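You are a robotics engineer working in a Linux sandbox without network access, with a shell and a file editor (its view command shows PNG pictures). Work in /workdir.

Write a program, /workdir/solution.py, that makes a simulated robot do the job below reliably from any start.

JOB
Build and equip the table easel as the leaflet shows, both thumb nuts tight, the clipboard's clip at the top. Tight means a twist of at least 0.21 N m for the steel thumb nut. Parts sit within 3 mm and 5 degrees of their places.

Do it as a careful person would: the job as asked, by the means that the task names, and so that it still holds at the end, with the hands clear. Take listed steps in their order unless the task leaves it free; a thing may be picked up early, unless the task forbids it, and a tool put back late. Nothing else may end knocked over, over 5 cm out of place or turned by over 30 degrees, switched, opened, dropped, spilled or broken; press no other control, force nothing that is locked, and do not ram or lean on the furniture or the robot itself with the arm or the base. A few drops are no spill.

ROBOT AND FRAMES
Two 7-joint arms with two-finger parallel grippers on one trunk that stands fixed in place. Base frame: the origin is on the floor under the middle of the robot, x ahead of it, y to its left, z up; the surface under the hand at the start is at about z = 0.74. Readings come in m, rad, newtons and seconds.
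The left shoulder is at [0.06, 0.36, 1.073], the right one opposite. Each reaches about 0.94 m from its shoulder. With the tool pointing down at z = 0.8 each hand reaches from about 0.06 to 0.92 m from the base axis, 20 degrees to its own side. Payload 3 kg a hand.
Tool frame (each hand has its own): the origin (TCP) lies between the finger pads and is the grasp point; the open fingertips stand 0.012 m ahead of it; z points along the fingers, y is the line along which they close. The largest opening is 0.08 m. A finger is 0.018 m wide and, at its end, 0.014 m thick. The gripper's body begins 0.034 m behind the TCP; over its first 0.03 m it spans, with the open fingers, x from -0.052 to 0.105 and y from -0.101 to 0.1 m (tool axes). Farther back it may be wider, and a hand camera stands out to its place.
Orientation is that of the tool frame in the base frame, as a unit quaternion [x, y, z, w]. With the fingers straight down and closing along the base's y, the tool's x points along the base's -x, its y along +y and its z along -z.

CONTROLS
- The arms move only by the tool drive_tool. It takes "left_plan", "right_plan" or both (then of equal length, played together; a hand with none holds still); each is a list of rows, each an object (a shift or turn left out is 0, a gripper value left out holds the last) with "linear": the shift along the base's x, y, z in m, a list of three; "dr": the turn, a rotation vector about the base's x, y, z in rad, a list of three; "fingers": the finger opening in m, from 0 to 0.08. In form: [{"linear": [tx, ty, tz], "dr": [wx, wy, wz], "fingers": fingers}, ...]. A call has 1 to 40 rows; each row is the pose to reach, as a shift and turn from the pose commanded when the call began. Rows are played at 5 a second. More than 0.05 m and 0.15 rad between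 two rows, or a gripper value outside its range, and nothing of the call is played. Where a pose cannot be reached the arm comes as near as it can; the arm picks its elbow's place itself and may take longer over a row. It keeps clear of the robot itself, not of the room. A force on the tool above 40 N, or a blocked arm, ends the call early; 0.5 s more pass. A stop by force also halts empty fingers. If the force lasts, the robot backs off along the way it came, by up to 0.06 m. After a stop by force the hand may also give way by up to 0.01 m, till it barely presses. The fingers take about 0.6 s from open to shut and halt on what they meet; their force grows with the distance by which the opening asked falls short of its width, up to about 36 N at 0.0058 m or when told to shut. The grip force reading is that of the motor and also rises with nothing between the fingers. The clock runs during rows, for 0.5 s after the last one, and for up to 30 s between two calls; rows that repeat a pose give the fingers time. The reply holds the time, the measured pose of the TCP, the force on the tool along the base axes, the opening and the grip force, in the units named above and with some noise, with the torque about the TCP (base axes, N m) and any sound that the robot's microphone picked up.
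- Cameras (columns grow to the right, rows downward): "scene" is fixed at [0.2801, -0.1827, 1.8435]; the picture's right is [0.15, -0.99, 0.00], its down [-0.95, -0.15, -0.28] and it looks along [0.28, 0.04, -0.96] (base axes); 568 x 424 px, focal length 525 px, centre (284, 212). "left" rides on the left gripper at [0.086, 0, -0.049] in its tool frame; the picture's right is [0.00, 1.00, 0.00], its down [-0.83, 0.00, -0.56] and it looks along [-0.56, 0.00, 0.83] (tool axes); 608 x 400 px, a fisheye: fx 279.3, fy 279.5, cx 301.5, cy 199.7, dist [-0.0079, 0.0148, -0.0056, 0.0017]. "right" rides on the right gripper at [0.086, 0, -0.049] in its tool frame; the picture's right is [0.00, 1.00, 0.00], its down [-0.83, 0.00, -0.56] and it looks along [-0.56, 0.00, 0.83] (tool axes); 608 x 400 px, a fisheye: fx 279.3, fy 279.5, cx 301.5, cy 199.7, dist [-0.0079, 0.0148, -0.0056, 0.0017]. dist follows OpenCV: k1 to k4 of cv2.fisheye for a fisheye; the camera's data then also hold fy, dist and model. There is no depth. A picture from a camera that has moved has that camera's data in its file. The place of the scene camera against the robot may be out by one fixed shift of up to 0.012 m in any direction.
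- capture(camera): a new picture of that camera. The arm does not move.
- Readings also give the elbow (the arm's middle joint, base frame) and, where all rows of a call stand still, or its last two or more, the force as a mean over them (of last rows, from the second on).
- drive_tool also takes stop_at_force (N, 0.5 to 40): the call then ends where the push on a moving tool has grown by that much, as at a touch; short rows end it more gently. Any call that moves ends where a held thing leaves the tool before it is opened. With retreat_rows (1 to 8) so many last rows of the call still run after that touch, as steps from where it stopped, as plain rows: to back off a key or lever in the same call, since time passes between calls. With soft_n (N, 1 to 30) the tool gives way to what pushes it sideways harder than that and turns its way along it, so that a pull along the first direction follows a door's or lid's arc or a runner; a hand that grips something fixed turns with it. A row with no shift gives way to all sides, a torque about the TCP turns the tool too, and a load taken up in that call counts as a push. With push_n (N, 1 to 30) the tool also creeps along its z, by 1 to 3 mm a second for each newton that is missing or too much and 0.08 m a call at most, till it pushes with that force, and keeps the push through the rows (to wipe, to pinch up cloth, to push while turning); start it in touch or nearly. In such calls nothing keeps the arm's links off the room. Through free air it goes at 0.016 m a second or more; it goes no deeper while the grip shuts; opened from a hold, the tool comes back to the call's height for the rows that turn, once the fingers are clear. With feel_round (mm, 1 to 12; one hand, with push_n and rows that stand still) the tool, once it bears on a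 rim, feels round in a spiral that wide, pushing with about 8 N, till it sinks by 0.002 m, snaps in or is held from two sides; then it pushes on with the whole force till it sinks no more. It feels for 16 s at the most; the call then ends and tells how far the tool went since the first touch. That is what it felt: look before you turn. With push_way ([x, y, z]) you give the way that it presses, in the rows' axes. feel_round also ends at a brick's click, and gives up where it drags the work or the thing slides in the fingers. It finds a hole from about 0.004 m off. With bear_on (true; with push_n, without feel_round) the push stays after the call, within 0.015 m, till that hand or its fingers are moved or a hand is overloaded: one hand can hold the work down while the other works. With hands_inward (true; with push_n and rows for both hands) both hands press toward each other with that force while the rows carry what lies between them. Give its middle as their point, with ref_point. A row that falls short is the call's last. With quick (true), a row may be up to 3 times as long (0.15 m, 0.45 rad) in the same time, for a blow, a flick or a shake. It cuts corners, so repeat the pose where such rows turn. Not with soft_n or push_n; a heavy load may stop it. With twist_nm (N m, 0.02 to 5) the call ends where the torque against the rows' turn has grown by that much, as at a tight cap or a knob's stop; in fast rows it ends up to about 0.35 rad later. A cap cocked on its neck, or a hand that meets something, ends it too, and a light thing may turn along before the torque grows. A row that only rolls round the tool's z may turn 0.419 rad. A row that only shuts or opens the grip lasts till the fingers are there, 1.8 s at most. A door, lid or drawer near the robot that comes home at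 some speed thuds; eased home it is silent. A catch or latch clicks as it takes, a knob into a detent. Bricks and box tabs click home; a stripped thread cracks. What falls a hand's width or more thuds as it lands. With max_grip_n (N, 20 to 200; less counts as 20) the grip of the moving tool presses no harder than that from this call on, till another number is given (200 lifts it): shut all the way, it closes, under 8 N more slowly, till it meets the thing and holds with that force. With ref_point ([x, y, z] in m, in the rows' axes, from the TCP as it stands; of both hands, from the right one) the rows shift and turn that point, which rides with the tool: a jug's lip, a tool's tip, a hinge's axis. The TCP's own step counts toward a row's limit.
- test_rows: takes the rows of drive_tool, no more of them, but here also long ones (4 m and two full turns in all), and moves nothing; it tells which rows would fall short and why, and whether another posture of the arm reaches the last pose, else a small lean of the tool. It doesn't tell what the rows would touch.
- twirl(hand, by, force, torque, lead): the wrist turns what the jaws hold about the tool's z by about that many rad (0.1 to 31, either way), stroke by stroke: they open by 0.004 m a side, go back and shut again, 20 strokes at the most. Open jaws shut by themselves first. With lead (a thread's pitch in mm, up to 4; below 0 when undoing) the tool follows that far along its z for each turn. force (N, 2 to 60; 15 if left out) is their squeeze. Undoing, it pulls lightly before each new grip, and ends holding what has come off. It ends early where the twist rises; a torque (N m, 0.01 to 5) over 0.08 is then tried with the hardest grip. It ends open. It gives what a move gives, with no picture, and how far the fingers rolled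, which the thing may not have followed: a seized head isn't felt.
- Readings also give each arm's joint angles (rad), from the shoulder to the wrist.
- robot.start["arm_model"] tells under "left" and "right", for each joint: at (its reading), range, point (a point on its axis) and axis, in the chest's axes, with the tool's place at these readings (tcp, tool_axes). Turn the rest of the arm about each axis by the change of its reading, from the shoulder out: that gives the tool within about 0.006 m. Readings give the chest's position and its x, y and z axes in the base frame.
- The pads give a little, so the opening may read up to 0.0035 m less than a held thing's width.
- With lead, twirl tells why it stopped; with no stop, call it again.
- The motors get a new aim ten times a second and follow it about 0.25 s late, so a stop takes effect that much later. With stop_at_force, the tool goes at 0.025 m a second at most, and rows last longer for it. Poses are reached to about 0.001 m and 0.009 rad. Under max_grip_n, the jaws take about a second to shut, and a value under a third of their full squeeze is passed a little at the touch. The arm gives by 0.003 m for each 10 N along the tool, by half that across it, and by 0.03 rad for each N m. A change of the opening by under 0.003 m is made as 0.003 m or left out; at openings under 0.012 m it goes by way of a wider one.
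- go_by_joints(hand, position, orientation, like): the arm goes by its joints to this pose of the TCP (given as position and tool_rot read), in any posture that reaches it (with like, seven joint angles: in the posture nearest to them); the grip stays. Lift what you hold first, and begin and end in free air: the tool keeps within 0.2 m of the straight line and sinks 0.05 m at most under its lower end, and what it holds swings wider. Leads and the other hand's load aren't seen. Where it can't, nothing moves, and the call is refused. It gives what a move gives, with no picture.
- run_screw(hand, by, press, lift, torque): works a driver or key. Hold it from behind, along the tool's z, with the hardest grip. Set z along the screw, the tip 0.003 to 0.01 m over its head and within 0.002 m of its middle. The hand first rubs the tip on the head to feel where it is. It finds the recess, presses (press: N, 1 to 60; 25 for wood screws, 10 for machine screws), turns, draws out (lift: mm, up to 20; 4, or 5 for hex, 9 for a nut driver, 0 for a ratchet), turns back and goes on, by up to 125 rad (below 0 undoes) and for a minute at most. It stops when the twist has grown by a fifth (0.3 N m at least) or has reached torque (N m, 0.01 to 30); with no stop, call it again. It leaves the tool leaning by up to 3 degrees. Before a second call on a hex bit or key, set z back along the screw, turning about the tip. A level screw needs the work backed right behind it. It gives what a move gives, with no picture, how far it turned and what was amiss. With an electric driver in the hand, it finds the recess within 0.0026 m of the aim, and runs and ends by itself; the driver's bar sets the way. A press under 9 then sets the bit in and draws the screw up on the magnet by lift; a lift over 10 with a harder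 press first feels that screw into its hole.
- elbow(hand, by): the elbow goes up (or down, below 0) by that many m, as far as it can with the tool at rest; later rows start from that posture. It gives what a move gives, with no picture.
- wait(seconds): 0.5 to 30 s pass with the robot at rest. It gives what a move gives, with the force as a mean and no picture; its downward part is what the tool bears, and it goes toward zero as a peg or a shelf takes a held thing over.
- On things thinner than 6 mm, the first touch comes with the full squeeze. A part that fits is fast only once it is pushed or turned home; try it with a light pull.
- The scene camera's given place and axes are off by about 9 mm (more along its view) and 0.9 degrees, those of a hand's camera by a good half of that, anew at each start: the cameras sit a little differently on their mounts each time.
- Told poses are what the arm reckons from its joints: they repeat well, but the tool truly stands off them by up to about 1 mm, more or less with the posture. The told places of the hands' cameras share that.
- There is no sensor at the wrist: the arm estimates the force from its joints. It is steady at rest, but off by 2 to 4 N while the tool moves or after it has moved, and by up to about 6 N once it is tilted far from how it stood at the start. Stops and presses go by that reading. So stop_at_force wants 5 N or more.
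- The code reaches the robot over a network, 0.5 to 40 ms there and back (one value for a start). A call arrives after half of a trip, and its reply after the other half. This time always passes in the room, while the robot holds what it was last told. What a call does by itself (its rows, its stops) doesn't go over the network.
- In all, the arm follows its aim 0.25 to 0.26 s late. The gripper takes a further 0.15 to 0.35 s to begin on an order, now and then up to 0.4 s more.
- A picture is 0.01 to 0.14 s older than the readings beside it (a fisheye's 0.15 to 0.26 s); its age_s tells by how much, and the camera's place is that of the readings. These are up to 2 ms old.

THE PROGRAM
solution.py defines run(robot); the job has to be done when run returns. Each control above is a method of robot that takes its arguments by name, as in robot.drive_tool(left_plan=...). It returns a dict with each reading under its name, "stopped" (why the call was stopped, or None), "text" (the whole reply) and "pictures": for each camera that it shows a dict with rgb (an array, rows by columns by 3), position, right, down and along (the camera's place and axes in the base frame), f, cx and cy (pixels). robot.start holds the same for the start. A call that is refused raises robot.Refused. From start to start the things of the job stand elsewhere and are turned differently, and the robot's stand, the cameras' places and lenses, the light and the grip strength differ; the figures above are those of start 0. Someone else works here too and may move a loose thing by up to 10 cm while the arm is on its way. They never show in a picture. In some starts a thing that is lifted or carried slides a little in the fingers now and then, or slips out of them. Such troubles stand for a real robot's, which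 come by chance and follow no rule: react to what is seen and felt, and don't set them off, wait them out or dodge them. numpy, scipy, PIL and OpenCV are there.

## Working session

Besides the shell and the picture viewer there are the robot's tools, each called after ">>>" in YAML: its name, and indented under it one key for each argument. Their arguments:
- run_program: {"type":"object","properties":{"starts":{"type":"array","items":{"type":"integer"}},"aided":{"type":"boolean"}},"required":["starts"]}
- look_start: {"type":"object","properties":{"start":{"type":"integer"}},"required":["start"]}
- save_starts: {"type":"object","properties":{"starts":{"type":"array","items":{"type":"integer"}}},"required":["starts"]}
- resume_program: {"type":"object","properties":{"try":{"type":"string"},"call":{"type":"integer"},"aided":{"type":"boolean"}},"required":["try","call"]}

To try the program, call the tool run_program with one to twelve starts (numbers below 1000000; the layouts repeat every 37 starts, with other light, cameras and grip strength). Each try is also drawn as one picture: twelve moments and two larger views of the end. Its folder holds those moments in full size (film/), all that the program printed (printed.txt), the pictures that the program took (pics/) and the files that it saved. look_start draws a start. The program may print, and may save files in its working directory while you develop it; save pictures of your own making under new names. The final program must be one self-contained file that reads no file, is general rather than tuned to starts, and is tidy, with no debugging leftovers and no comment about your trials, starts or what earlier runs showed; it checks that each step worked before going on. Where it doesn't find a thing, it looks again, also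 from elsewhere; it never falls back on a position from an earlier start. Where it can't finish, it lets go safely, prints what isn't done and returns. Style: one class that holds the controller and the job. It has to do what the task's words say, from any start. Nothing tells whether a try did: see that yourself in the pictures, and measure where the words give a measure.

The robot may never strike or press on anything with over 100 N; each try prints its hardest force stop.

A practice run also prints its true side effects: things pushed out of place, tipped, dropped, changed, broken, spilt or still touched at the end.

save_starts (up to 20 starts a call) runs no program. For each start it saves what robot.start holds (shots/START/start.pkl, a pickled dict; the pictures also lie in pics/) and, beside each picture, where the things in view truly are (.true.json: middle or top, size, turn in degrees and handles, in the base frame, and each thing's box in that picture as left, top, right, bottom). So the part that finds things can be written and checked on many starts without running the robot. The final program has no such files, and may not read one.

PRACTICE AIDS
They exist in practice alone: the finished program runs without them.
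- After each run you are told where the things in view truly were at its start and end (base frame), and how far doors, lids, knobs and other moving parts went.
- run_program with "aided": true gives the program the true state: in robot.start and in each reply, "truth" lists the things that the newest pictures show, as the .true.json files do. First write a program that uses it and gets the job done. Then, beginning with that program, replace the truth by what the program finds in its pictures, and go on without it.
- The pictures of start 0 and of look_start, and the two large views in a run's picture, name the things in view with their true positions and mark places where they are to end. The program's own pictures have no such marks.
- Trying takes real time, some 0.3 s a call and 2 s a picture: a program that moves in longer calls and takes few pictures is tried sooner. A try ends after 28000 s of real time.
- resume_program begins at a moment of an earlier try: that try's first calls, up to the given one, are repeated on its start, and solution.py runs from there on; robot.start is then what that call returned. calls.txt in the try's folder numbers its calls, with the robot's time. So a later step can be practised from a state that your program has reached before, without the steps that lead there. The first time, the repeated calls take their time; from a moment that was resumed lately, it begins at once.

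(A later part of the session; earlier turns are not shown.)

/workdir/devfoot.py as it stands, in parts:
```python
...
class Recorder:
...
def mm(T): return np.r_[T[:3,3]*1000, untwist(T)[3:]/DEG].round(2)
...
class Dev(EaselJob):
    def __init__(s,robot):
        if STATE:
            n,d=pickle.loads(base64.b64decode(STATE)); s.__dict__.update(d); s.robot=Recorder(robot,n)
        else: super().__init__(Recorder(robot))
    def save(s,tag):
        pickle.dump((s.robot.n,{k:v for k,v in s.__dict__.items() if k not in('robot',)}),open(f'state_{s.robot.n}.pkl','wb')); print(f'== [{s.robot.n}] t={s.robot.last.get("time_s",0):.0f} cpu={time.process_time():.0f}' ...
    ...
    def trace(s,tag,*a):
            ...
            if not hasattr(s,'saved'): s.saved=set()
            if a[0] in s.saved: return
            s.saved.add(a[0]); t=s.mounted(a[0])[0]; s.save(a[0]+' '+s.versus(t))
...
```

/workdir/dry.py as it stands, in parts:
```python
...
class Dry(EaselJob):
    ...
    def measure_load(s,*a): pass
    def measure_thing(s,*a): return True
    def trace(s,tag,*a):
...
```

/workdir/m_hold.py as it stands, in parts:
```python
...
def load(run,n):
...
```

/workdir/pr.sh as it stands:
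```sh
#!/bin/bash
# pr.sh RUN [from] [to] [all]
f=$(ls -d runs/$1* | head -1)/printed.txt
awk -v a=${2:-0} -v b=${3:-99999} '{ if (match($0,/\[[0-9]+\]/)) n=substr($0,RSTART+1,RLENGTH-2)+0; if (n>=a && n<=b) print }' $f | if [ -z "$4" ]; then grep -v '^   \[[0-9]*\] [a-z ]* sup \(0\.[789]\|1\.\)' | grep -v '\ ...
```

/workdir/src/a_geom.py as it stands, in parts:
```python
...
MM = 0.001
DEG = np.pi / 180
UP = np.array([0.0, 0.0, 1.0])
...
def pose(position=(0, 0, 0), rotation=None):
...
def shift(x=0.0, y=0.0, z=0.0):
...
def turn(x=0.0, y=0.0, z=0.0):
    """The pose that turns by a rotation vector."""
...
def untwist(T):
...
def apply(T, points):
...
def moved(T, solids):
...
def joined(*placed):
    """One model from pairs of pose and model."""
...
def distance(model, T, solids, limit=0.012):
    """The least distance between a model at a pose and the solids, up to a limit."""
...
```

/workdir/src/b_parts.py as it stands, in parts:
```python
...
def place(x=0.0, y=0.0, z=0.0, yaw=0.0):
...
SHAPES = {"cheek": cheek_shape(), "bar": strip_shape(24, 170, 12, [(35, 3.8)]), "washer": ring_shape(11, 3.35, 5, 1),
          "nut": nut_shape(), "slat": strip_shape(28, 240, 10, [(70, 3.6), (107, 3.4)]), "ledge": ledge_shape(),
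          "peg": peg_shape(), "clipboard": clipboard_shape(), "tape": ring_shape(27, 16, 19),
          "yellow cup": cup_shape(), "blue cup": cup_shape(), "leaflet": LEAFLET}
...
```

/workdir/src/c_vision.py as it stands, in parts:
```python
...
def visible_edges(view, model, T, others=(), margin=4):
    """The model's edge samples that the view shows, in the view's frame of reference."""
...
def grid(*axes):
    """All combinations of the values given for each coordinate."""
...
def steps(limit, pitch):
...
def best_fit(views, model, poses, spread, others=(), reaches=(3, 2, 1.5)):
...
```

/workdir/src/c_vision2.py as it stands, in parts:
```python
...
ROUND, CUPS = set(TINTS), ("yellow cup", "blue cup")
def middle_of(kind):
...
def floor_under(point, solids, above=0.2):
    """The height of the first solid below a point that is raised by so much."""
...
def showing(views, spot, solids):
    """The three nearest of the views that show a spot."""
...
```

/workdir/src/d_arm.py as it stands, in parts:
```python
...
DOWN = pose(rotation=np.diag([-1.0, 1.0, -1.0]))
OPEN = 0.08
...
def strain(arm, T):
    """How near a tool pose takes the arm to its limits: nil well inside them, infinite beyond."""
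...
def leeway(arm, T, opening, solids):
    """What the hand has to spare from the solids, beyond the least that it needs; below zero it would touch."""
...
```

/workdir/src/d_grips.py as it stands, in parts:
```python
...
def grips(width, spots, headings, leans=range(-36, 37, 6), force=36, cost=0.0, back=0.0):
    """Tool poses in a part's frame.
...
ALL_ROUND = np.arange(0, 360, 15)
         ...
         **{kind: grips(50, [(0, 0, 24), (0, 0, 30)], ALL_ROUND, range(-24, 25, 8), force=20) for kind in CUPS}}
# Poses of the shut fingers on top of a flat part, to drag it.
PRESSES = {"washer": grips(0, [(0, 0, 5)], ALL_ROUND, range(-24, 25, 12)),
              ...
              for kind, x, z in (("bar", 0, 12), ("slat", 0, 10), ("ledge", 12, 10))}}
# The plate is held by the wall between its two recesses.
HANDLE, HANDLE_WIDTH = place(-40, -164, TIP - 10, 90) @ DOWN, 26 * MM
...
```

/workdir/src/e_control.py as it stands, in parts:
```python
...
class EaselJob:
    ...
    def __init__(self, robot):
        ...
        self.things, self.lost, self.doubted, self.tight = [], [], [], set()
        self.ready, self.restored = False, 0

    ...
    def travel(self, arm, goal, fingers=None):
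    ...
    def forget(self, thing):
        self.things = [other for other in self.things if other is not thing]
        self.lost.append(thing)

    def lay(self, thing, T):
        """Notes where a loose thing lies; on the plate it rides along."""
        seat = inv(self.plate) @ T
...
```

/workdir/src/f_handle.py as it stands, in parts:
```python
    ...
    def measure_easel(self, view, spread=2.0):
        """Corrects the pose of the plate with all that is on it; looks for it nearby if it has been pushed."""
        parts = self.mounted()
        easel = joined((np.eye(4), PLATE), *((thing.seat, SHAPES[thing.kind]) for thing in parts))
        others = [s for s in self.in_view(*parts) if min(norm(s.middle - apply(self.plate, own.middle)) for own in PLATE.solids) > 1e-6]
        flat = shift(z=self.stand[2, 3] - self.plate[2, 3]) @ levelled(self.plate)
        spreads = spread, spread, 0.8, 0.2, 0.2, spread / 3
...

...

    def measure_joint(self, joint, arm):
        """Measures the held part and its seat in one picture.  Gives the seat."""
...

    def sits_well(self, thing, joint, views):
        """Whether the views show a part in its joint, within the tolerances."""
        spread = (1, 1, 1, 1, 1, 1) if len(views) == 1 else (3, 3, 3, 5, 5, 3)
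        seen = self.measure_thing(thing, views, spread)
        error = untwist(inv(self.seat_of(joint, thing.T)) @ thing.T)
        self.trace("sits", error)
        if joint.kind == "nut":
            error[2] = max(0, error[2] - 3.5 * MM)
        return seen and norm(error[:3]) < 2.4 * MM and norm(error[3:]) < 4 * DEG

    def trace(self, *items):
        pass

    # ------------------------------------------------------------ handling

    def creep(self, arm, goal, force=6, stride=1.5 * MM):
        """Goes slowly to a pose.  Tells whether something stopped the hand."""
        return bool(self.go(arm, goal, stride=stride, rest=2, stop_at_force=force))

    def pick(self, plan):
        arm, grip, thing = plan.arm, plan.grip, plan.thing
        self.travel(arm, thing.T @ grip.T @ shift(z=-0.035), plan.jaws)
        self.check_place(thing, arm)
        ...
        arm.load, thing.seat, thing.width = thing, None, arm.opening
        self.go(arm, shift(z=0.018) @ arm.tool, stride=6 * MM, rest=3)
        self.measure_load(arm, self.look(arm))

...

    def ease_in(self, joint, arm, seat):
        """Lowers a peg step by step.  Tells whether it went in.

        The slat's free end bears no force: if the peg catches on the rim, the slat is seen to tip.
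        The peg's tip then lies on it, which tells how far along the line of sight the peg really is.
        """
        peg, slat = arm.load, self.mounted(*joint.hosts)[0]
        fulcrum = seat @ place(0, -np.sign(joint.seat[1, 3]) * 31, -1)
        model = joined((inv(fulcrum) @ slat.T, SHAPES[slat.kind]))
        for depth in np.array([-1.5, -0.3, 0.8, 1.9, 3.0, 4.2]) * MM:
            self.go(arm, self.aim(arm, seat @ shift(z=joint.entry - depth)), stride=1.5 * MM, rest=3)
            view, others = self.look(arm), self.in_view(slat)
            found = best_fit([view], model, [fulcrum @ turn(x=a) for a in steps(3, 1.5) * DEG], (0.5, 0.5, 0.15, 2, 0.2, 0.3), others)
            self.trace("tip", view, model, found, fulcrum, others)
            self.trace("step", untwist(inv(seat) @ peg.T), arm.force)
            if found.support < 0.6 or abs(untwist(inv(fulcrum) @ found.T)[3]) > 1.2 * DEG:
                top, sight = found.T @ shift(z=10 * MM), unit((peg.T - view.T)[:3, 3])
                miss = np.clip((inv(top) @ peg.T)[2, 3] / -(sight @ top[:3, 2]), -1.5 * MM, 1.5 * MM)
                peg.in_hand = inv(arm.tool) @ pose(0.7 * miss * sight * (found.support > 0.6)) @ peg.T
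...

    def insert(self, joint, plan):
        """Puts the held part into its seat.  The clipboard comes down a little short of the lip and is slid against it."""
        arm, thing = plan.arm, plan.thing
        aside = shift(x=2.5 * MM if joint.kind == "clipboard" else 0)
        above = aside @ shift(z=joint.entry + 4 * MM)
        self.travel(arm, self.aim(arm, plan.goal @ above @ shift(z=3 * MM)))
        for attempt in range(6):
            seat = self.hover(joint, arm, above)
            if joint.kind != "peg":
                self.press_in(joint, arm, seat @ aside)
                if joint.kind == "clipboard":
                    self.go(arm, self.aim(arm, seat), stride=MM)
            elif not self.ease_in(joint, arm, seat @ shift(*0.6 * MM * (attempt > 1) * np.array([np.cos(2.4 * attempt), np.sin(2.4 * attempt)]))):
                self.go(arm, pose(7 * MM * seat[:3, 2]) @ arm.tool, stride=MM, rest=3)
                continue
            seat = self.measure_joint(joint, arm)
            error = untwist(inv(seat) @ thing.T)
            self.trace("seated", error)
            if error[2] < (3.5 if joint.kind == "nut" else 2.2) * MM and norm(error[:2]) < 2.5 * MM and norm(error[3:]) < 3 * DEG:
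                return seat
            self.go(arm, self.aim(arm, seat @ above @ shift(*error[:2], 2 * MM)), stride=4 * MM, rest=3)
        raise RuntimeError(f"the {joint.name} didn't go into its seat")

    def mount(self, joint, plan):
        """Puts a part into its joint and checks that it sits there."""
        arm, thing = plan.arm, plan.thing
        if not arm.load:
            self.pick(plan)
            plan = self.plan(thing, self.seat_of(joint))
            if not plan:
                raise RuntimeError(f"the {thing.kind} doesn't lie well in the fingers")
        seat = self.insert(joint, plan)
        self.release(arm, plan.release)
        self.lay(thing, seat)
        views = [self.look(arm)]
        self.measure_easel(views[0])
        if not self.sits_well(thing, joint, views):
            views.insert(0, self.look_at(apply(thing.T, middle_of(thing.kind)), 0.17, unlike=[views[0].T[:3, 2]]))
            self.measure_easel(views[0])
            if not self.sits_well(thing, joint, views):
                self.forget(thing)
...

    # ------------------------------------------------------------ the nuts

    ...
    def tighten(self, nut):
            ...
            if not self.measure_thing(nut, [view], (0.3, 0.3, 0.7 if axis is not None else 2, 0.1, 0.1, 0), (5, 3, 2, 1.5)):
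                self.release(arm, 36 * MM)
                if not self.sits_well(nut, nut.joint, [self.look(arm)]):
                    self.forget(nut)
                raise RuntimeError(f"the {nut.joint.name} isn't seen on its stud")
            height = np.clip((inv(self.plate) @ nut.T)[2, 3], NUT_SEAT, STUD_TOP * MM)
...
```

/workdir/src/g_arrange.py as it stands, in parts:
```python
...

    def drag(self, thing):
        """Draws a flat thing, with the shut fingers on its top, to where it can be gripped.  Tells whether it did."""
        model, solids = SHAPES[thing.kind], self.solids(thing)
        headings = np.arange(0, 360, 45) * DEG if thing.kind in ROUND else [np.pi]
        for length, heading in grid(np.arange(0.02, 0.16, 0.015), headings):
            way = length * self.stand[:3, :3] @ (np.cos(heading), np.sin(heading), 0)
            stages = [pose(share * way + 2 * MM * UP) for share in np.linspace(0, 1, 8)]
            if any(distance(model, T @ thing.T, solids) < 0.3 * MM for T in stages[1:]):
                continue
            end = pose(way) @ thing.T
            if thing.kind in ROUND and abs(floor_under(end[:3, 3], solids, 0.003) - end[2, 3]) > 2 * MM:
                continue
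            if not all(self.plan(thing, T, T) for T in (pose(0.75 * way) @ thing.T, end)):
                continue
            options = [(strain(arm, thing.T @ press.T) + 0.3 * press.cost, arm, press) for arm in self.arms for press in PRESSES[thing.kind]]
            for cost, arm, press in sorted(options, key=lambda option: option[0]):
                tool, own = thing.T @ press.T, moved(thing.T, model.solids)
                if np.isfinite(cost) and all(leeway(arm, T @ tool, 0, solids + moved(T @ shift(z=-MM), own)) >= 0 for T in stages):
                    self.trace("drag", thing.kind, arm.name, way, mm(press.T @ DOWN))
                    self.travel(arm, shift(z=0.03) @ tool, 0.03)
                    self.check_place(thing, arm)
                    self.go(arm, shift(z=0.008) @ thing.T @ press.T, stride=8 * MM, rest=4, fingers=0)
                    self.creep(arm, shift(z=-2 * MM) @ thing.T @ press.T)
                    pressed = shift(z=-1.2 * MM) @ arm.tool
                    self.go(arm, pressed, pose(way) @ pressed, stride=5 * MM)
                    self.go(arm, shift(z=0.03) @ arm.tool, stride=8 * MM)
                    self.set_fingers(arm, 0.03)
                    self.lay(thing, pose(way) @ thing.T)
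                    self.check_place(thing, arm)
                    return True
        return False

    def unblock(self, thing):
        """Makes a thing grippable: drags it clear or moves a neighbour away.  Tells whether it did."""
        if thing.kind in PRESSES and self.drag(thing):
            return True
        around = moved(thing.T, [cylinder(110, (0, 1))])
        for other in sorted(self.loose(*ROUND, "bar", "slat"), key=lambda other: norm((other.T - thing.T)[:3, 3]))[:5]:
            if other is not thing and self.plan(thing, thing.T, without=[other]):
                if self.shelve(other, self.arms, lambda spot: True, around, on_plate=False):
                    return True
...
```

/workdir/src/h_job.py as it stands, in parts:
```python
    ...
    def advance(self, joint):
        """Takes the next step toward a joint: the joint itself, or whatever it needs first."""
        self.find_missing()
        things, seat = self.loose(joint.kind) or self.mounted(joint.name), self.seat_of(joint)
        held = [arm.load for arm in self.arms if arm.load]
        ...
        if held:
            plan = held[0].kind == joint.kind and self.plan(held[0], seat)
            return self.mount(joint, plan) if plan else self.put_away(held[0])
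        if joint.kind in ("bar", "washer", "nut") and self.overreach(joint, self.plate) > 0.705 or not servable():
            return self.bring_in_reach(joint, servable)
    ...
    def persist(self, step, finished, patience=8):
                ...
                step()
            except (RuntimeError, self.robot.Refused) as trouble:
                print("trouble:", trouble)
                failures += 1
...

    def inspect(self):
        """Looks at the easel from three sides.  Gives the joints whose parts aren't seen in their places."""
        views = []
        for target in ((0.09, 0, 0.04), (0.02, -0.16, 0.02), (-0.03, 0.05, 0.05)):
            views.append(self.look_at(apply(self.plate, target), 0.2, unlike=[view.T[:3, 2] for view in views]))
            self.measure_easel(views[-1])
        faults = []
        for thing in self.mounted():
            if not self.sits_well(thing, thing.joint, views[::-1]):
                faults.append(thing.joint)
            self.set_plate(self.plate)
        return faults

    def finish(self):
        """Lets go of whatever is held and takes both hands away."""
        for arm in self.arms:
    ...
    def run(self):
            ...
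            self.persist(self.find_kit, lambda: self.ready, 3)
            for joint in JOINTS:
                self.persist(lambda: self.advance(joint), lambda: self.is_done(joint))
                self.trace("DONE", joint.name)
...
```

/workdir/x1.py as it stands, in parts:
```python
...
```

View /workdir/v/m1.png

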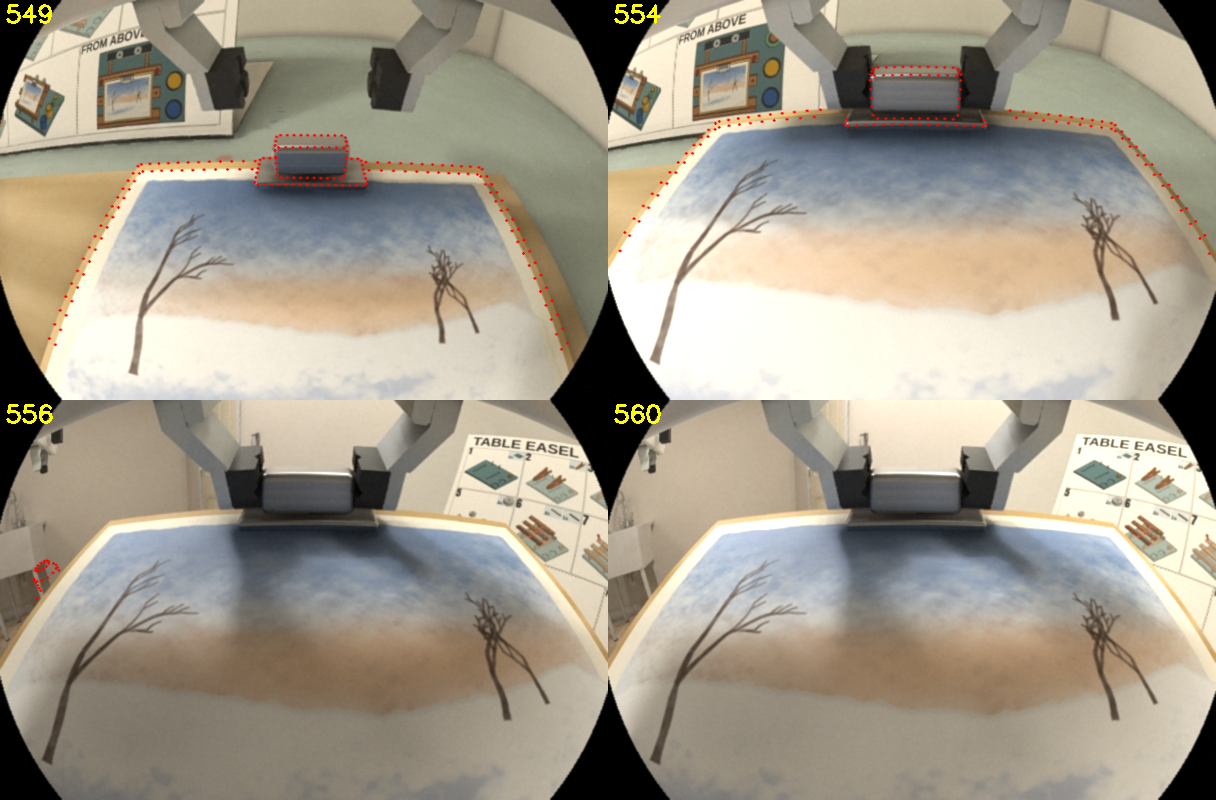

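```bash
cd /workdir && cat > ed.py <<'E'
def sub(f,a,b):
    s=open('/workdir/src/'+f).read(); assert s.count(a)==1,(f,s.count(a),a); open('/workdir/src/'+f,'w').write(s.replace(a,b))
def swap(f,start,end,new):
    s=open('/workdir/src/'+f).read(); a=s.index(start); b=s.index(end,a+1) if end else len(s)
    open('/workdir/src/'+f,'w').write(s[:a]+new+s[b:])
E
python - <<'E'
from ed import *
sub('f_handle.py','''        """Corrects the pose of the plate with all that is on it; looks for it nearby if it has been pushed."""
''','''        """Corrects the pose of the plate with all that is on it, if the view shows enough of them.

        The plate is looked for nearby if it has been pushed.
        """
''')
sub('f_handle.py','''        flat = shift(z=self.stand''','''        if len(visible_edges(view, easel, self.plate, others)) < 90:
            return
        flat = shift(z=self.stand''')
swap('f_handle.py','    def measure_joint(','    def sits_well(','''    def measure_seat(self, joint, view):
        """Corrects the poses of the easel and of the parts that carry a joint."""
        self.measure_easel(view)
        for host in self.mounted(*joint.hosts) if joint.hosts else []:
            if self.measure_thing(host, [view], (0.6, 0.6, 0.3, 0.5, 0.2, 0.3), (4, 2.5, 1.5)):
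                host.seat = inv(self.plate) @ host.T
            elif joint.kind == "peg":
                self.doubted.append(host)
                raise RuntimeError(f"the {host.joint.name} isn't seen in its place")

    def measure_joint(self, joint, arm):
        """Measures the held part and, unless that hides it, its seat in the same picture.  Gives the seat."""
        view = self.look(arm)
        if joint.kind != "clipboard":
            self.measure_seat(joint, view)
        self.measure_load(arm, view)
        return self.seat_of(joint, arm.load.T)

    def misfit(self, thing, joint):
        """How far a part is from its seat, as a share of what is allowed."""
        error = untwist(inv(self.seat_of(joint, thing.T)) @ thing.T)
        self.trace("sits", error)
        if joint.kind == "nut":
            error[2] = max(0, error[2] - 3.5 * MM) if error[2] > 0 else min(0, error[2] + joint.seat[2, 3] - NUT_SEAT)
        return max(norm(error[:3]) / (2.4 * MM), norm(error[3:]) / (4 * DEG))

''')
swap('f_handle.py','    def sits_well(','    def trace(','''    def sits_well(self, thing, joint, views):
        """Whether the views show a part in its joint."""
        spread = (1, 1, 1, 1, 1, 1) if len(views) == 1 else (2, 2, 2, 3, 3, 2)
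        return self.measure_thing(thing, views, spread) and self.misfit(thing, joint) < 1

    def verify(self, thing, joint, views):
        """Checks that a part is in its joint, with up to two closer looks; else it counts as lost, with all that it carries."""
        expected = thing.T
        for looks in range(3):
            if views and self.sits_well(thing, joint, views):
                seat = inv(self.plate) @ self.seat_of(joint, thing.T)
                thing.joint, thing.seat = joint, thing.seat if joint.name in self.tight else seat
                return self.set_plate(self.plate)
            if looks < 2:
                thing.T, reach = expected, 0.16 if thing.kind in ROUND else 0.24
                views = [self.look_at(apply(expected, middle_of(thing.kind)), reach, unlike=[view.T[:3, 2] for view in views])] + views[:looks]
                self.measure_easel(views[0])
        for other in [thing] + [other for other in self.mounted() if joint.name in other.joint.hosts]:
            self.forget(other)
        raise RuntimeError(f"the {joint.name} doesn't sit in its place")

''')
swap('f_handle.py','    def ease_in(','    def insert(','''    def ease_in(self, joint, arm, seat):
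        """Lowers a peg step by step, as the slat's free end bears no force.  Gives up as soon as the slat is seen to tip."""
        slat = self.mounted(*joint.hosts)[0]
        fulcrum = seat @ place(0, -np.sign(joint.seat[1, 3]) * 31, -1)
        model = joined((inv(fulcrum) @ slat.T, SHAPES[slat.kind]))
        for depth in np.array([-0.5, 0.7, 1.9, 3.1, 4.3]) * MM:
            self.go(arm, self.aim(arm, seat @ shift(z=joint.entry - depth)), stride=1.5 * MM, rest=3)
            view, others = self.look(arm), self.in_view(slat)
            found = best_fit([view], model, [fulcrum @ turn(x=a) for a in steps(3, 1.5) * DEG], (0.5, 0.5, 0.15, 2, 0.2, 0.3), others)
            self.trace("tip", view, model, found, fulcrum, others)
            self.trace("step", untwist(inv(seat) @ arm.load.T), arm.force)
            if found.support < 0.6 or abs(untwist(inv(fulcrum) @ found.T)[3]) > 1.3 * DEG:
                self.go(arm, pose((depth + 4 * MM) * seat[:3, 2]) @ arm.tool, stride=MM, rest=3)
                return False
        self.go(arm, self.aim(arm, seat @ shift(z=0.6 * MM)), stride=1.5 * MM, rest=3)
        return True

''')
swap('f_handle.py','    def insert(','    # ------------------------------------------------------------ the nuts','''    def insert(self, joint, plan):
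        """Puts the held part into its seat.

        Further tries with a peg are shifted along the line of sight, where the picture tells least.
        The clipboard comes down a little short of the lip and is slid against it.
        """
        arm, thing = plan.arm, plan.thing
        aside = shift(x=2.5 * MM if joint.kind == "clipboard" else 0)
        above = aside @ shift(z=joint.entry + 4 * MM)
        self.travel(arm, self.aim(arm, plan.goal @ above @ shift(z=3 * MM)))
        for offset in np.array([0, 0, 1, -1, 2, -2]) * MM:
            seat = self.hover(joint, arm, above)
            if joint.kind != "peg":
                self.press_in(joint, arm, seat @ aside)
            elif not self.ease_in(joint, arm, pose(offset * np.cross(arm.tool[:3, 1], -seat[:3, 2])) @ seat):
                continue
            if joint.kind == "clipboard":
                self.go(arm, self.aim(arm, seat @ shift(x=-0.5 * MM)), stride=MM)
            seat = self.measure_joint(joint, arm)
            error = untwist(inv(seat) @ thing.T)
            self.trace("seated", error)
            if error[2] < (3.5 if joint.kind == "nut" else 2.2) * MM and norm(error[:2]) < 2.5 * MM and norm(error[3:]) < 3 * DEG:
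                return seat
            self.go(arm, self.aim(arm, seat @ above @ shift(*error[:2], 2 * MM)), stride=4 * MM, rest=3)
        raise RuntimeError(f"the {joint.name} didn't go into its seat")

    def mount(self, joint, plan):
        """Puts a part into its joint and checks that it sits there."""
        arm, thing = plan.arm, plan.thing
        if not arm.load:
            if joint.kind == "clipboard":
                self.travel(arm, plan.goal @ plan.grip.T @ shift(z=-0.05), OPEN)
                self.measure_seat(joint, self.look(arm))
            self.pick(plan)
            plan = self.plan(thing, self.seat_of(joint))
            if not plan:
                raise RuntimeError(f"the {thing.kind} doesn't lie well in the fingers")
        seat = self.insert(joint, plan)
        self.release(arm, plan.release)
        self.lay(thing, seat)
        view = self.look(arm)
        self.measure_easel(view)
        self.verify(thing, joint, [view])

''')
sub('f_handle.py','''                self.release(arm, 36 * MM)
                if not self.sits_well(nut, nut.joint, [self.look(arm)]):
                    self.forget(nut)
''','''                self.release(arm, 36 * MM)
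                self.doubted.append(nut)
''')
sub('f_handle.py','''        self.go(arm, shift(z=0.018) @ arm.tool, stride=6 * MM, rest=3)
''','''        out = thing.T[:3, 2] if thing.T[2, 2] > 0.9 else UP
        self.go(arm, pose(0.018 * out) @ arm.tool, stride=6 * MM, rest=3)
''')
sub('e_control.py','''        self.lost.append(thing)
''','''        self.lost.append(thing)
        if thing.joint:
            self.tight.discard(thing.joint.name)
''')
# ledge pinch
swap('d_grips.py','# Poses of the shut fingers','# The plate is held','''# Poses to drag a flat part: the shut fingers press on its top; the ledge is pinched by its lip, however the hand leans.
DRAGS = {"washer": grips(0, [(0, 0, 5)], ALL_ROUND, range(-24, 25, 12)),
         **{kind: grips(0, [(0, y, z) for y in (0, 20, -20, 42, -42)], (0, 180, -12, 168, 12, 192), range(-48, 49, 6))
            for kind, z in (("bar", 12), ("slat", 10))},
         "ledge": [Record(T=place(-13, y, 26) @ turn(y=-lean * DEG) @ turn(z=heading * DEG) @ DOWN, width=30 * MM,
                          cost=(lean / 12) ** 2 + abs(y) / 100)
                   for y, lean, heading in grid(steps(105, 21), np.arange(0, 31, 3), (-90, 90))]}
''')
swap('g_arrange.py','    def drag(','    def unblock(','''    def drag(self, thing):
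        """Draws a flat thing to where it can be gripped.  Tells whether it did."""
        model, solids = SHAPES[thing.kind], self.solids(thing)
        headings = np.arange(0, 360, 45) * DEG if thing.kind in ROUND else [np.pi]
        for length, heading in grid(np.arange(0.02, 0.18, 0.015), headings):
            way = length * self.stand[:3, :3] @ (np.cos(heading), np.sin(heading), 0)
            stages = [pose(share * way + 2 * MM * UP) for share in np.linspace(0, 1, 8)]
            if any(distance(model, T @ thing.T, solids) < 0.3 * MM for T in stages[1:]):
                continue
            end = pose(way) @ thing.T
            if thing.kind in ROUND and abs(floor_under(end[:3, 3], solids, 0.003) - end[2, 3]) > 2 * MM:
                continue
            if not all(self.plan(thing, T, T) for T in (pose(0.75 * way) @ thing.T, end)):
                continue
            options = [(strain(arm, thing.T @ hold.T) + 0.3 * hold.cost, arm, hold) for arm in self.arms for hold in DRAGS[thing.kind]]
            for cost, arm, hold in sorted(options, key=lambda option: option[0]):
                tool, own = thing.T @ hold.T, moved(thing.T, model.solids)
                if np.isfinite(cost) and all(leeway(arm, T @ tool, hold.width, solids + moved(T @ shift(z=-MM), own)) >= 0 for T in stages):
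                    self.trace("drag", thing.kind, arm.name, way, mm(hold.T @ DOWN))
                    self.pull(arm, thing, hold, way)
                    return True
        return False

    def pull(self, arm, thing, hold, way):
        """Pinches a thing or presses on it, and slides it along a way."""
        self.travel(arm, thing.T @ hold.T @ shift(z=-0.03), 0.03)
        self.check_place(thing, arm)
        self.go(arm, thing.T @ hold.T @ shift(z=-0.008), stride=8 * MM, rest=4, fingers=hold.width)
        if hold.width:
            self.creep(arm, thing.T @ hold.T)
            self.set_fingers(arm, 0, max_grip_n=20)
            start = shift(z=1.5 * MM) @ arm.tool
        else:
            start = shift(z=-2.5 * MM) @ thing.T @ hold.T
        self.go(arm, start, pose(way) @ start, stride=4 * MM)
        if hold.width:
            self.release(arm, hold.width)
        else:
            self.go(arm, shift(z=0.03) @ arm.tool, stride=8 * MM)
            self.set_fingers(arm, 0.03)
        self.lay(thing, pose(way) @ thing.T)
        self.check_place(thing, arm)

''')
sub('g_arrange.py','thing.kind in PRESSES','thing.kind in DRAGS')
# job
sub('h_job.py','''        self.find_missing()
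        things, seat''','''        while self.doubted and not any(arm.load for arm in self.arms):
            thing = self.doubted.pop()
            self.verify(thing, thing.joint, [])
        self.find_missing()
        things, seat''')
sub('h_job.py','''            plan = held[0].kind == joint.kind and self.plan(held[0], seat)
            return self.mount(joint, plan) if plan else self.put_away(held[0])
''','''            plan = held[0].kind == joint.kind and not self.doubted and self.plan(held[0], seat)
            return self.mount(joint, plan) if plan else self.put_away(held[0])
        for thing in self.loose(joint.kind):
            if norm((thing.T - seat)[:3, 3]) < 8 * MM and self.misfit(thing, joint) < 0.8:
                return self.verify(thing, joint, [])
''')
swap('h_job.py','    def inspect(','    def finish(','''    def inspect(self):
        """Looks at the finished easel and checks the parts that lie in the open."""
        views = []
        for target in ((0.02, -0.13, 0.03), (0, 0.02, 0.06)):
            views.insert(0, self.look_at(apply(self.plate, target), 0.22, unlike=[view.T[:3, 2] for view in views]))
            self.measure_easel(views[0])
        for thing in self.mounted():
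            if thing.kind in ("peg", "clipboard", "tape", *CUPS):
                self.verify(thing, thing.joint, showing(views, apply(thing.T, middle_of(thing.kind)), self.solids(thing)))
        self.checked = True

    def next_joint(self):
        return next((joint for joint in JOINTS if not self.is_done(joint)), None)

''')
swap('h_job.py','''            for joint in JOINTS:
                self.persist''','''        except (RuntimeError, self.robot.Refused) as trouble:
            print("giving up''','''            for _ in range(len(JOINTS) + 16):
                joint = self.next_joint()
                if joint:
                    self.persist(lambda: self.advance(joint), lambda: self.next_joint() is not joint)
                    self.trace("DONE", joint.name)
                else:
                    self.persist(self.inspect, lambda: self.checked or self.next_joint(), 3)
''')
sub('e_control.py','self.ready, self.restored = False, 0','self.ready, self.checked, self.restored = False, False, 0')
s=open('devfoot.py').read()
s=s.replace("s.__dict__.update(d);","s.doubted=[]; s.checked=False; s.__dict__.update(d);")
s=s.replace("if a[0] in s.saved: return","if a[0] in s.saved or not s.mounted(a[0]): return")
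s=s.replace("    def save(s,tag):","    def relink(s):\n        for t in s.things:\n            if t.joint: t.joint=next(j for j in JOINTS if j.name==t.joint.name)\n    def save(s,tag):")
s=s.replace("s.robot=Recorder(robot,n)","s.robot=Recorder(robot,n); s.relink()")
open('devfoot.py','w').write(s)
E
cat fake.py; python build.py devfoot.py x1.py runs/023_start1/state_547.pkl; tail -3 runs/023_start1/calls.txt; grep -n '^ *547\b' runs/023_start1/calls.txt | head
```

```text
import glob,time,pickle
exec(compile('\n\n'.join(open(f).read().rstrip()+'\n' for f in sorted(glob.glob('/workdir/src/*.py'))),'all','exec'))
from tab import truth
np.set_printoptions(precision=2,suppress=True,linewidth=200)
def mm(T): return np.r_[T[:3,3]*1000, untwist(T)[3:]/DEG].round(1)
NAMES={'washer':'washer','nut':'nut','peg':'peg','tape':'tape','yellow':'yellow cup','blue':'blue cup'}
def fake(i):
    st=pickle.load(open(f'/workdir/shots/{i}/start.pkl','rb'))
    j=EaselJob(Record(start=st)); T=truth(i); le=[t for t in T if 'ledge' in t['name']][0]
    j.stand=j.plate=pose(np.array(le['centre'])-[.105,.277,.008])
    j.things=[Record(kind=k,T=j.stand@A,seat=None, joint=None) for k,A in RACKED+[('leaflet',place(165,-70))]]
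    for t in T:
        for k,kind in NAMES.items():
            if k in t['name']:
                c=np.array(t['centre']); l=apply(inv(j.stand),c)
                R=turn(y=-t['tilt']*DEG) if l[0]<-0.205 or t['tilt']>80 else turn(x=-t['tilt']*DEG)
                j.things.append(Record(kind=kind,T=pose(c)@R@pose(-middle_of(kind)),seat=None, joint=None))
    return j
2032 lines
577 1195.0 s drive_tool
578 1196.1 s drive_tool
579 1201.0 s drive_tool
547:547 1128.8 s capture
```

```bash
cd /workdir && sed -i 's/    def measure_thing(s,\*a): return True/    def measure_thing(s,*a): return True\n    def ease_in(s,joint,arm,seat): s.go(arm,s.aim(arm,seat)); return True\n    def inspect(s): s.checked=True/' dry.py && (python dry.py -v 6 9 > v/d2.txt 2>&1 &) ; (python dry.py -v 14 > v/d3.txt 2>&1 &) ; sleep 1
```

```text
(no output)
```

>>> resume_program:
  try: "023_start1"
  call: 547
  aided: true

```text
start 1: the program ran to its end; ended at 1473 s after 197 calls; force stops 0; side effects: easel panel on the floor; picture: runs/024_start1/film.png
truly, at the start (base frame, m): black clamp bar middle [0.695, 0.2, 0.765], turned -90.0 degrees; lipped easel ledge middle [0.88, 0.2, 0.773], turned -90.0 degrees; easel cheek middle [0.69, -0.435, 0.802], turned 180.0 degrees; easel slat middle [0.755, 0.2, 0.764], turned -90.0 degrees; red stop peg middle [0.637, -0.247, 0.763], turned -17.0 degrees; nylon washer middle [0.619, -0.023, 0.751], turned -160.0 degrees; blue water cup middle [0.552, 0.284, 0.769], turned 15.0 degrees; easel cheek middle [0.62, -0.435, 0.802], turned 180.0 degrees; easel slat middle [0.816, 0.2, 0.764], turned -90.0 degrees; red stop peg middle [0.729, -0.34, 0.763], turned -101.0 degrees; nylon washer middle [0.728, 0.181, 0.751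], turned 136.0 degrees; yellow water cup middle [0.629, 0.211, 0.772], turned -5.0 degrees; green low-tack tape middle [0.615, 0.11, 0.758], turned -90.0 degrees; sketch clipboard middle [0.82, -0.435, 0.771], turned -90.0 degrees; steel thumb nut middle [0.605, -0.085, 0.757], turned -90.0 degrees; steel thumb nut middle [0.555, -0.221, 0.75], turned -60.0 degrees
truly, at the end (base frame, m): black clamp bar middle [0.824, -0.045, 0.787], turned -73.0 degrees; lipped easel ledge middle [0.64, -0.104, 0.809], turned -73.0 degrees; easel cheek middle [0.714, -0.007, 0.802], turned -72.0 degrees; easel slat middle [0.176, -0.104, 0.051], turned 62.0 degrees; red stop peg middle [0.788, -0.171, 0.854], turned -29.0 degrees; nylon washer middle [0.813, -0.013, 0.795], turned -106.0 degrees; blue water cup middle [0.702, -0.257, 0.776], turned 16.0 degrees; easel cheek middle [0.756, -0.141, 0.801], turned -72.0 degrees; easel slat middle [0.759, -0.067, 0.845], turned -73.0 degrees; red stop peg middle [0.724, 0.033, 0.855], turned -87.0 degrees; nylon washer middle [0.835, -0.078, 0.795], turned -115.0 degrees; yellow water cup middle [0.773, -0.235, 0.776], turned 12.0 degrees; green low-tack tape middle [0.852, -0.209, 0.774], turned -132.0 degrees; sketch clipboard middle [0.673, -0.052, 0.012], turned -165.0 degrees; steel thumb nut middle [0.813, -0.012, 0.806], turned -145.0 degrees; steel thumb nut middle [0.834, -0.079, 0.806], turned -30.0 degrees
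0.9   0.59  0.  ]
   [714] easel     sup 0.55 n 383 d [ 0.86  0.24  0.11 -0.04 -0.14 -0.22] doubt [0.07 0.07 0.08]
   [714] yellow cup sup 0.96 n 107 d [-0.18 -0.38 -0.41  0.28 -0.25  0.  ] doubt [0.26 0.25 0.21]
   [714] sits [-0.18 -0.38 -0.41  0.28 -0.25  0.  ]
== [714] t=1418 cpu=48 yellow cup TRUE d=[0.7 1.8 0.7] tilt 0 vs 0
   [715] SOUND [('heard', 'thud, thud')]
   [716] blue cup  sup 0.96 n 115 d [ 2.33 -0.58  0.77  0.2  -1.84  0.  ] doubt [0.13 0.34 0.25]
   [721] load      sup 0.84 n 86 d [ 0.37 -0.04 -0.61 -0.2   0.09  0.03] doubt [0.36 0.05 0.18]
   [723] easel     sup 0.77 n 294 d [-0.03 -0.17  0.65  0.37 -0.15 -0.05] doubt [0.13 0.09 0.22]
   [723] load      sup 0.86 n 87 d [ 0.13  0.03 -0.1   0.05 -1.39 -0.01] doubt [0.36 0.05 0.2 ]
   [723] error [-0.48 -0.08  3.47 -0.75  0.47  0.  ]
   [725] easel     sup 0.81 n 291 d [-0.35  0.23 -0.55 -0.12  0.03  0.13] doubt [0.13 0.09 0.2 ]
   [725] load      sup 0.87 n 88 d [-0.04  0.02 -0.    0.   -0.04  0.  ] doubt [0.19 0.05 0.1 ]
   [725] error [ 0.42 -0.48  0.07 -0.27 -0.19 -0.  ]
   [727] easel     sup 0.79 n 287 d [ 0.43 -0.05  0.57  0.05 -0.04 -0.09] doubt [0.13 0.09 0.21]
   [727] load      sup 0.85 n 86 d [ 0.03 -0.01 -0.   -0.01  0.02  0.  ] doubt [0.19 0.05 0.1 ]
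   [727] error [-0.23  0.48  0.01  0.1   0.14 -0.  ]
   [728] after [-0.44 -0.3  -0.09  0.1   0.14 -0.  ] [ 0.2 -1.   3. ]
   [729] easel     sup 0.86 n 241 d [-0.32 -0.18  0.48  0.15  0.06  0.04] doubt [0.14 0.09 0.27]
   [729] load      sup 0.80 n 74 d [-0.02  0.01 -0.01  0.    0.01  0.  ] doubt [0.2  0.05 0.1 ]
   [729] seated [-0.59 -0.57 -0.21  0.24  0.23 -0.  ]
   [732] easel     sup 0.68 n 354 d [-0.07 -0.05 -1.34 -0.31  0.05 -0.01] doubt [0.13 0.08 0.14]
   [732] blue cup  sup 0.92 n 103 d [-0.49 -0.72 -0.32 -0.33  0.11 -0.  ] doubt [0.14 0.32 0.27]
   [732] sits [-0.49 -0.72 -0.32 -0.33  0.11  0.  ]
== [732] t=1455 cpu=55 blue cup TRUE d=[-0.9  0.4  0.1] tilt 0 vs 0
   [734] easel     sup 0.57 n 726 d [ 0.72  0.76 -1.14  0.09 -0.5  -0.16] doubt [0.07 0.08 0.09]
trouble: a place is out of the cameras' reach
   [734] recover
   [737] easel     sup 0.58 n 734 d [-0.25 -0.09  0.13 -0.05  0.13  0.07] doubt [0.07 0.08 0.09]
trouble: a place is out of the cameras' reach
   [737] recover
   [740] easel     sup 0.57 n 715 d [-0.2   0.15 -0.14 -0.01 -0.03 -0.02] doubt [0.07 0.08 0.09]
trouble: a place is out of the cameras' reach
giving up: a step failed too often
   [740] recover
   [742] recover
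The easel is built and equipped.
```

```bash
cd /workdir && ./pr.sh 024 0 716 all | grep -v 'sits\|\] error' | grep -v 'load *sup 0.[789]' | cut -c1-140 | head -120
```

```text
 [549] easel sup 0.79 n 593 d [ 0.14 -0.54 -0.23 0.02 0.02 0.05] 
 [549] ledge sup 1.00 n 14 d [-0.05 -0. -0. 0. 0.02 0.03] 
 [551] clipboard sup 0.79 n 153 d [ 0.67 -1.13 1.25 -0.06 -0.1 -0.05] 
 [559] after [-0. -0.1 0.36 -0.18 -0.38 0.23] [-2. 0.7 0.4]
 [561] seated [-0.15 -0.45 1.69 -0.21 0.39 0.05]
 [564] easel sup 0.61 n 117 d [-3.38 -0.79 0.4 0.33 -0.37 1.17] 
 [564] clipboard sup 0.74 n 142 d [ 3.06 1.53 -0.72 -0.91 0.4 -1.18] 
 [566] easel sup 0.71 n 446 d [ 2.27 0.71 -0.69 -0.41 0.4 -1.07] 
 [566] clipboard sup 0.82 n 234 d [ 1.06 -1.23 0.1 -0.24 0.19 -0.21] 
== [566] t=1166 cpu=8 clipboard TRUE d=[-1.2 -0.2 -1.8] tilt 20 vs 20
 [566] way 22 [-40000. -5000. 0. 0. 0. 0.]
 [568] easel sup 0.80 n 263 d [ 0.83 0.79 0.62 0.04 -0.03 -0.15] 
trouble: the hand met something at the plate
 [572] recover
 [573] way 22 [-40000. -5000. 0. 0. 0. 0.]
 [575] easel sup 0.83 n 283 d [ 0.22 0.1 0.02 0.05 0.03 -0.03] 
trouble: the hand met something at the plate
 [579] recover
 [580] way 22 [-40000. -5000. 0. 0. 0. 0.]
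 [582] easel sup 0.83 n 279 d [-0.08 -0.2 -0.03 -0.02 -0.07 0. ] 
 [586] easel sup 0.91 n 175 d [ 0.09 0.45 0.11 0. -0.03 0.05] 
 [586] plate [-108930. -9100. 1090. 4.01 -6.3 2987.97] 0.0241 [ 0.6 -1.6 6.4] [0.27 0.44 0.09]
 [588] easel sup 0.88 n 165 d [-18.99 3.81 0.38 0.09 -0.26 6.52] 
 [588] plate [-105140. -15530. 920. 2.86 -9.17 2674.57] 0.0263 [-1.4 3.8 5.8] [0.21 0.58 1.35]
 [589] drive_tool stopped: REACH
trouble: the plate doesn't follow the hand
 [590] recover
 [591] way 20 [-40000. -10000. 0. 0. 0. 0.]
 [593] easel sup 0.79 n 264 d [-0.19 0.02 0.01 0.05 0.15 0.14] 
 [597] easel sup 0.89 n 148 d [ 0.08 -0.28 0.14 -0.03 -0.13 -0.04] 
 [597] plate [-105010. -15790. 1060. 3.44 -7.45 2680.3 ] 0.0241 [-2.2 1.7 1.5] [-0.06 -0.01 -0.08]
 [599] easel sup 0.87 n 161 d [-20.68 4.47 -0.13 0.02 0.07 7.13] 
 [599] plate [-100380. -19840. 960. 2.29 -8.02 2380.07] 0.0266 [-1.1 0.3 0.9] [-0.05 -0.2 0.77]
trouble: the plate doesn't follow the hand
 [601] recover
 [603] way 18 [-40000. -10000. 0. 0. 0. 0.]
 [605] easel sup 0.81 n 251 d [-0.49 -0.08 -0.24 0.01 0.12 0.13] 
 [609] easel sup 0.93 n 141 d [ 0.42 0.01 -0.09 -0.05 -0.05 -0.07] 
 [609] plate [-100380. -19940. 630. -1.72 -5.16 2383.5 ] 0.0241 [ 0.8 -2.1 2.5] [0.13 0.37 0.03]
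 [611] easel sup 0.88 n 167 d [-20.52 3.82 -0.23 -0.09 0. 7.08] 
 [611] plate [-94340. -18870. 1000. -0.57 -6.88 2072.39] 0.0266 [-0.7 -2.9 0.7] [-0.06 -0.38 0.86]
trouble: the plate doesn't follow the hand
 [613] recover
 [615] way 16 [-40000. -10000. 0. 0. 0. 0.]
 [617] easel sup 0.80 n 274 d [0.1 0.12 0.17 0.08 0.07 0.07] 
 [621] easel sup 0.94 n 152 d [ 0.22 -0.3 -0.33 -0.06 -0.08 -0.01] 
 [621] plate [-93970. -18830. 840. 0.57 -6.88 2075.83] 0.0241 [ 0.7 -1.2 2. ] [-0.2 0.16 -0.01]
 [623] easel sup 0.88 n 165 d [-20.3 3.53 0.14 0.03 -0.09 6.99] 
 [623] plate [-91370. -15750. 1110. 3.44 -5.73 1805.96] 0.0266 [-0.2 -0.6 0.7] [0.21 0.19 1.11]
trouble: the plate doesn't follow the hand
 [625] recover
 [627] way 14 [-40000. -10000. 0. 0. 0. 0.]
 [629] easel sup 0.82 n 273 d [ 0.07 0.25 -0.12 -0.02 -0.01 -0.04] 
 [633] easel sup 0.93 n 143 d [-0.47 0.13 -0.24 -0.06 0.01 0.08] 
 [633] plate [-91910. -15640. 740. -0.57 -6.88 1808.25] 0.0245 [-0.5 -0.8 1.6] [0.14 0.26 0.46]
 [635] easel sup 0.88 n 162 d [-22.02 3.9 -0.46 -0.2 -0.04 7.59] 
 [635] plate [-88470. -14530. 780. -1.15 -6.3 1557.87] 0.0266 [-1.3 -2.6 0.6] [ 0.16 -0.18 0.86]
trouble: the plate doesn't follow the hand
 [637] recover
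 [641] tape sup 0.96 n 73 d [-0.69 0.63 0.67 0.08 -0.08 0. ] 
 [648] easel sup 0.81 n 258 d [ 0.25 -0.03 0.63 0.22 0.16 0.12] 
 [650] easel sup 0.82 n 241 d [ 0.3 -0.01 -0.27 -0.06 0.04 -0.1 ] 
 [651] after [ 0.1 0.38 0.63 0.04 -0.01 0. ] [-1.2 -1.2 5.1]
 [652] easel sup 0.86 n 159 d [ 0.22 0.34 -0.09 -0.06 -0.12 -0.07] 
 [652] seated [ 0.39 0.2 0.41 -0.07 0.07 0. ]
 [655] easel sup 0.75 n 308 d [-0.04 -0.02 0.07 0.1 0.1 0.03] 
 [655] tape sup 1.00 n 54 d [ 0.47 0.48 0.27 0.1 -0.26 -0. ] 
== [655] t=1319 cpu=32 tape TRUE d=[-0.4 1. -0. ] tilt 0 vs 0
 [655] way 19 [0. 0. 0. 0. 0. 0.]
 [657] easel sup 0.72 n 276 d [-0.68 -0.47 -0.26 -0.3 -0.15 0.12] 
 [661] easel sup 0.72 n 139 d [ 0.45 -0.04 0.3 0.14 -0.04 -0.15] 
 [661] plate [-87930. -14510. 1160. 1.15 -6.88 1554.43] 0.0245 [ 0. -1.7 1.6] [0.16 0.22 0.31]
 [663] easel sup 0.70 n 137 d [-2.8 0.77 -0.43 -0.18 -0.24 0.95] 
 [663] plate [-68160. -5920. 1650. 7.45 -10.89 1671.32] 0.0245 [-5.5 -5.8 1.7] [-0.07 0.21 0.88]
 [665] easel sup 0.70 n 160 d [-25. 3.95 0.16 0.13 -0.15 8.61] 
 [665] plate [-54330. -1150. 1190. 1.72 -12.03 1206.65] 0.0274 [-0.7 -2.2 2.2] [0.22 0.42 0.89]
trouble: the plate doesn't follow the hand
 [667] recover
 [669] way 12 [0. 0. 0. 0. 0. 0.]
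 [671] easel sup 0.71 n 277 d [ 0.34 0.08 -0.32 -0.14 0.06 0.08] 
 [675] easel sup 0.71 n 138 d [ 0.11 -0.11 0.49 0.2 0.01 -0.03] 
 [675] plate [-53910. -1010. 1370. 4.58 -7.45 1210.09] 0.0241 [-2.6 -1.6 1.2] [ 0.03 -0.49 -0.1 ]
 [677] easel sup 0.69 n 152 d [-21.81 3.63 -0.04 0.02 -0.02 7.49] 
 [677] plate [-52340. -170. 1530. 4.01 -15.47 1099.51] 0.0266 [ 2.1 -1.8 0.4] [ 0.01 -0.04 0.92]
trouble: the plate doesn't follow the hand
 [679] recover
 [681] way 11 [0. 0. 0. 0. 0. 0.]
 [683] easel sup 0.71 n 273 d [-0.52 -0.16 -0.69 -0.2 0.22 0.2 ] 
 [687] easel sup 0.69 n 131 d [ 0.9 0.07 0.37 0.16 -0.19 -0.17] 
 [687] plate [-51950. -120. 1210. 1.15 -14.32 1101.22] 0.0241 [ 0. -1. 1.5] [0.05 0.25 0.16]
 [689] easel sup 0.70 n 155 d [-23.05 3.98 0.9 0.23 -0.43 7.92] 
 [689] plate [-49060. 420. 1550. 2.86 -18.91 992.94] 0.027 [ 0.7 -1.6 0.7] [0.26 0.46 1.09]
trouble: the plate doesn't follow the hand
 [691] recover
 [695] yellow cup sup 0.88 n 106 d [ 0.95 0.64 0.66 -0.24 0.13 0. ] 
 [702] easel sup 0.52 n 265 d [-0.24 0.21 -2.75 -0.77 0.13 0.21] 
 [704] easel sup 0.49 n 232 d [-0.29 0.04 0.59 0.18 0.12 0.09] 
trouble: the easel isn't seen where it was
 [704] recover
 [708] easel sup 0.54 n 274 d [ 0.11 0.02 0.16 0.07 0.04 -0.02] 
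 [709] after [-0.26 0.15 3.08 0.23 0.02 0.06] [-0.3 -1.5 2. ]
 [710] after [-0.33 -0.37 1.38 0.23 0.18 -0.24] [ 0.2 -2.1 5.1]
 [711] easel sup 0.65 n 309 d [-1.2 -0.5 1.83 0.44 0.37 0.3 ] 
 [711] seated [-0.65 -0.62 1. -0.9 0.59 0. ]
 [714] easel sup 0.55 n 383 d [ 0.86 0.24 0.11 -0.04 -0.14 -0.22] 
 [714] yellow cup sup 0.96 n 107 d [-0.18 -0.38 -0.41 0.28 -0.25 0. ] 
== [714] t=1418 cpu=48 yellow cup TRUE d=[0.7 1.8 0.7] tilt 0 vs 0
 [715] SOUND [('heard', 'thud, thud')]
 [716] blue cup sup 0.96 n 115 d [ 2.33 -0.58 0.77 0.2 -1.84 0. ] 
```

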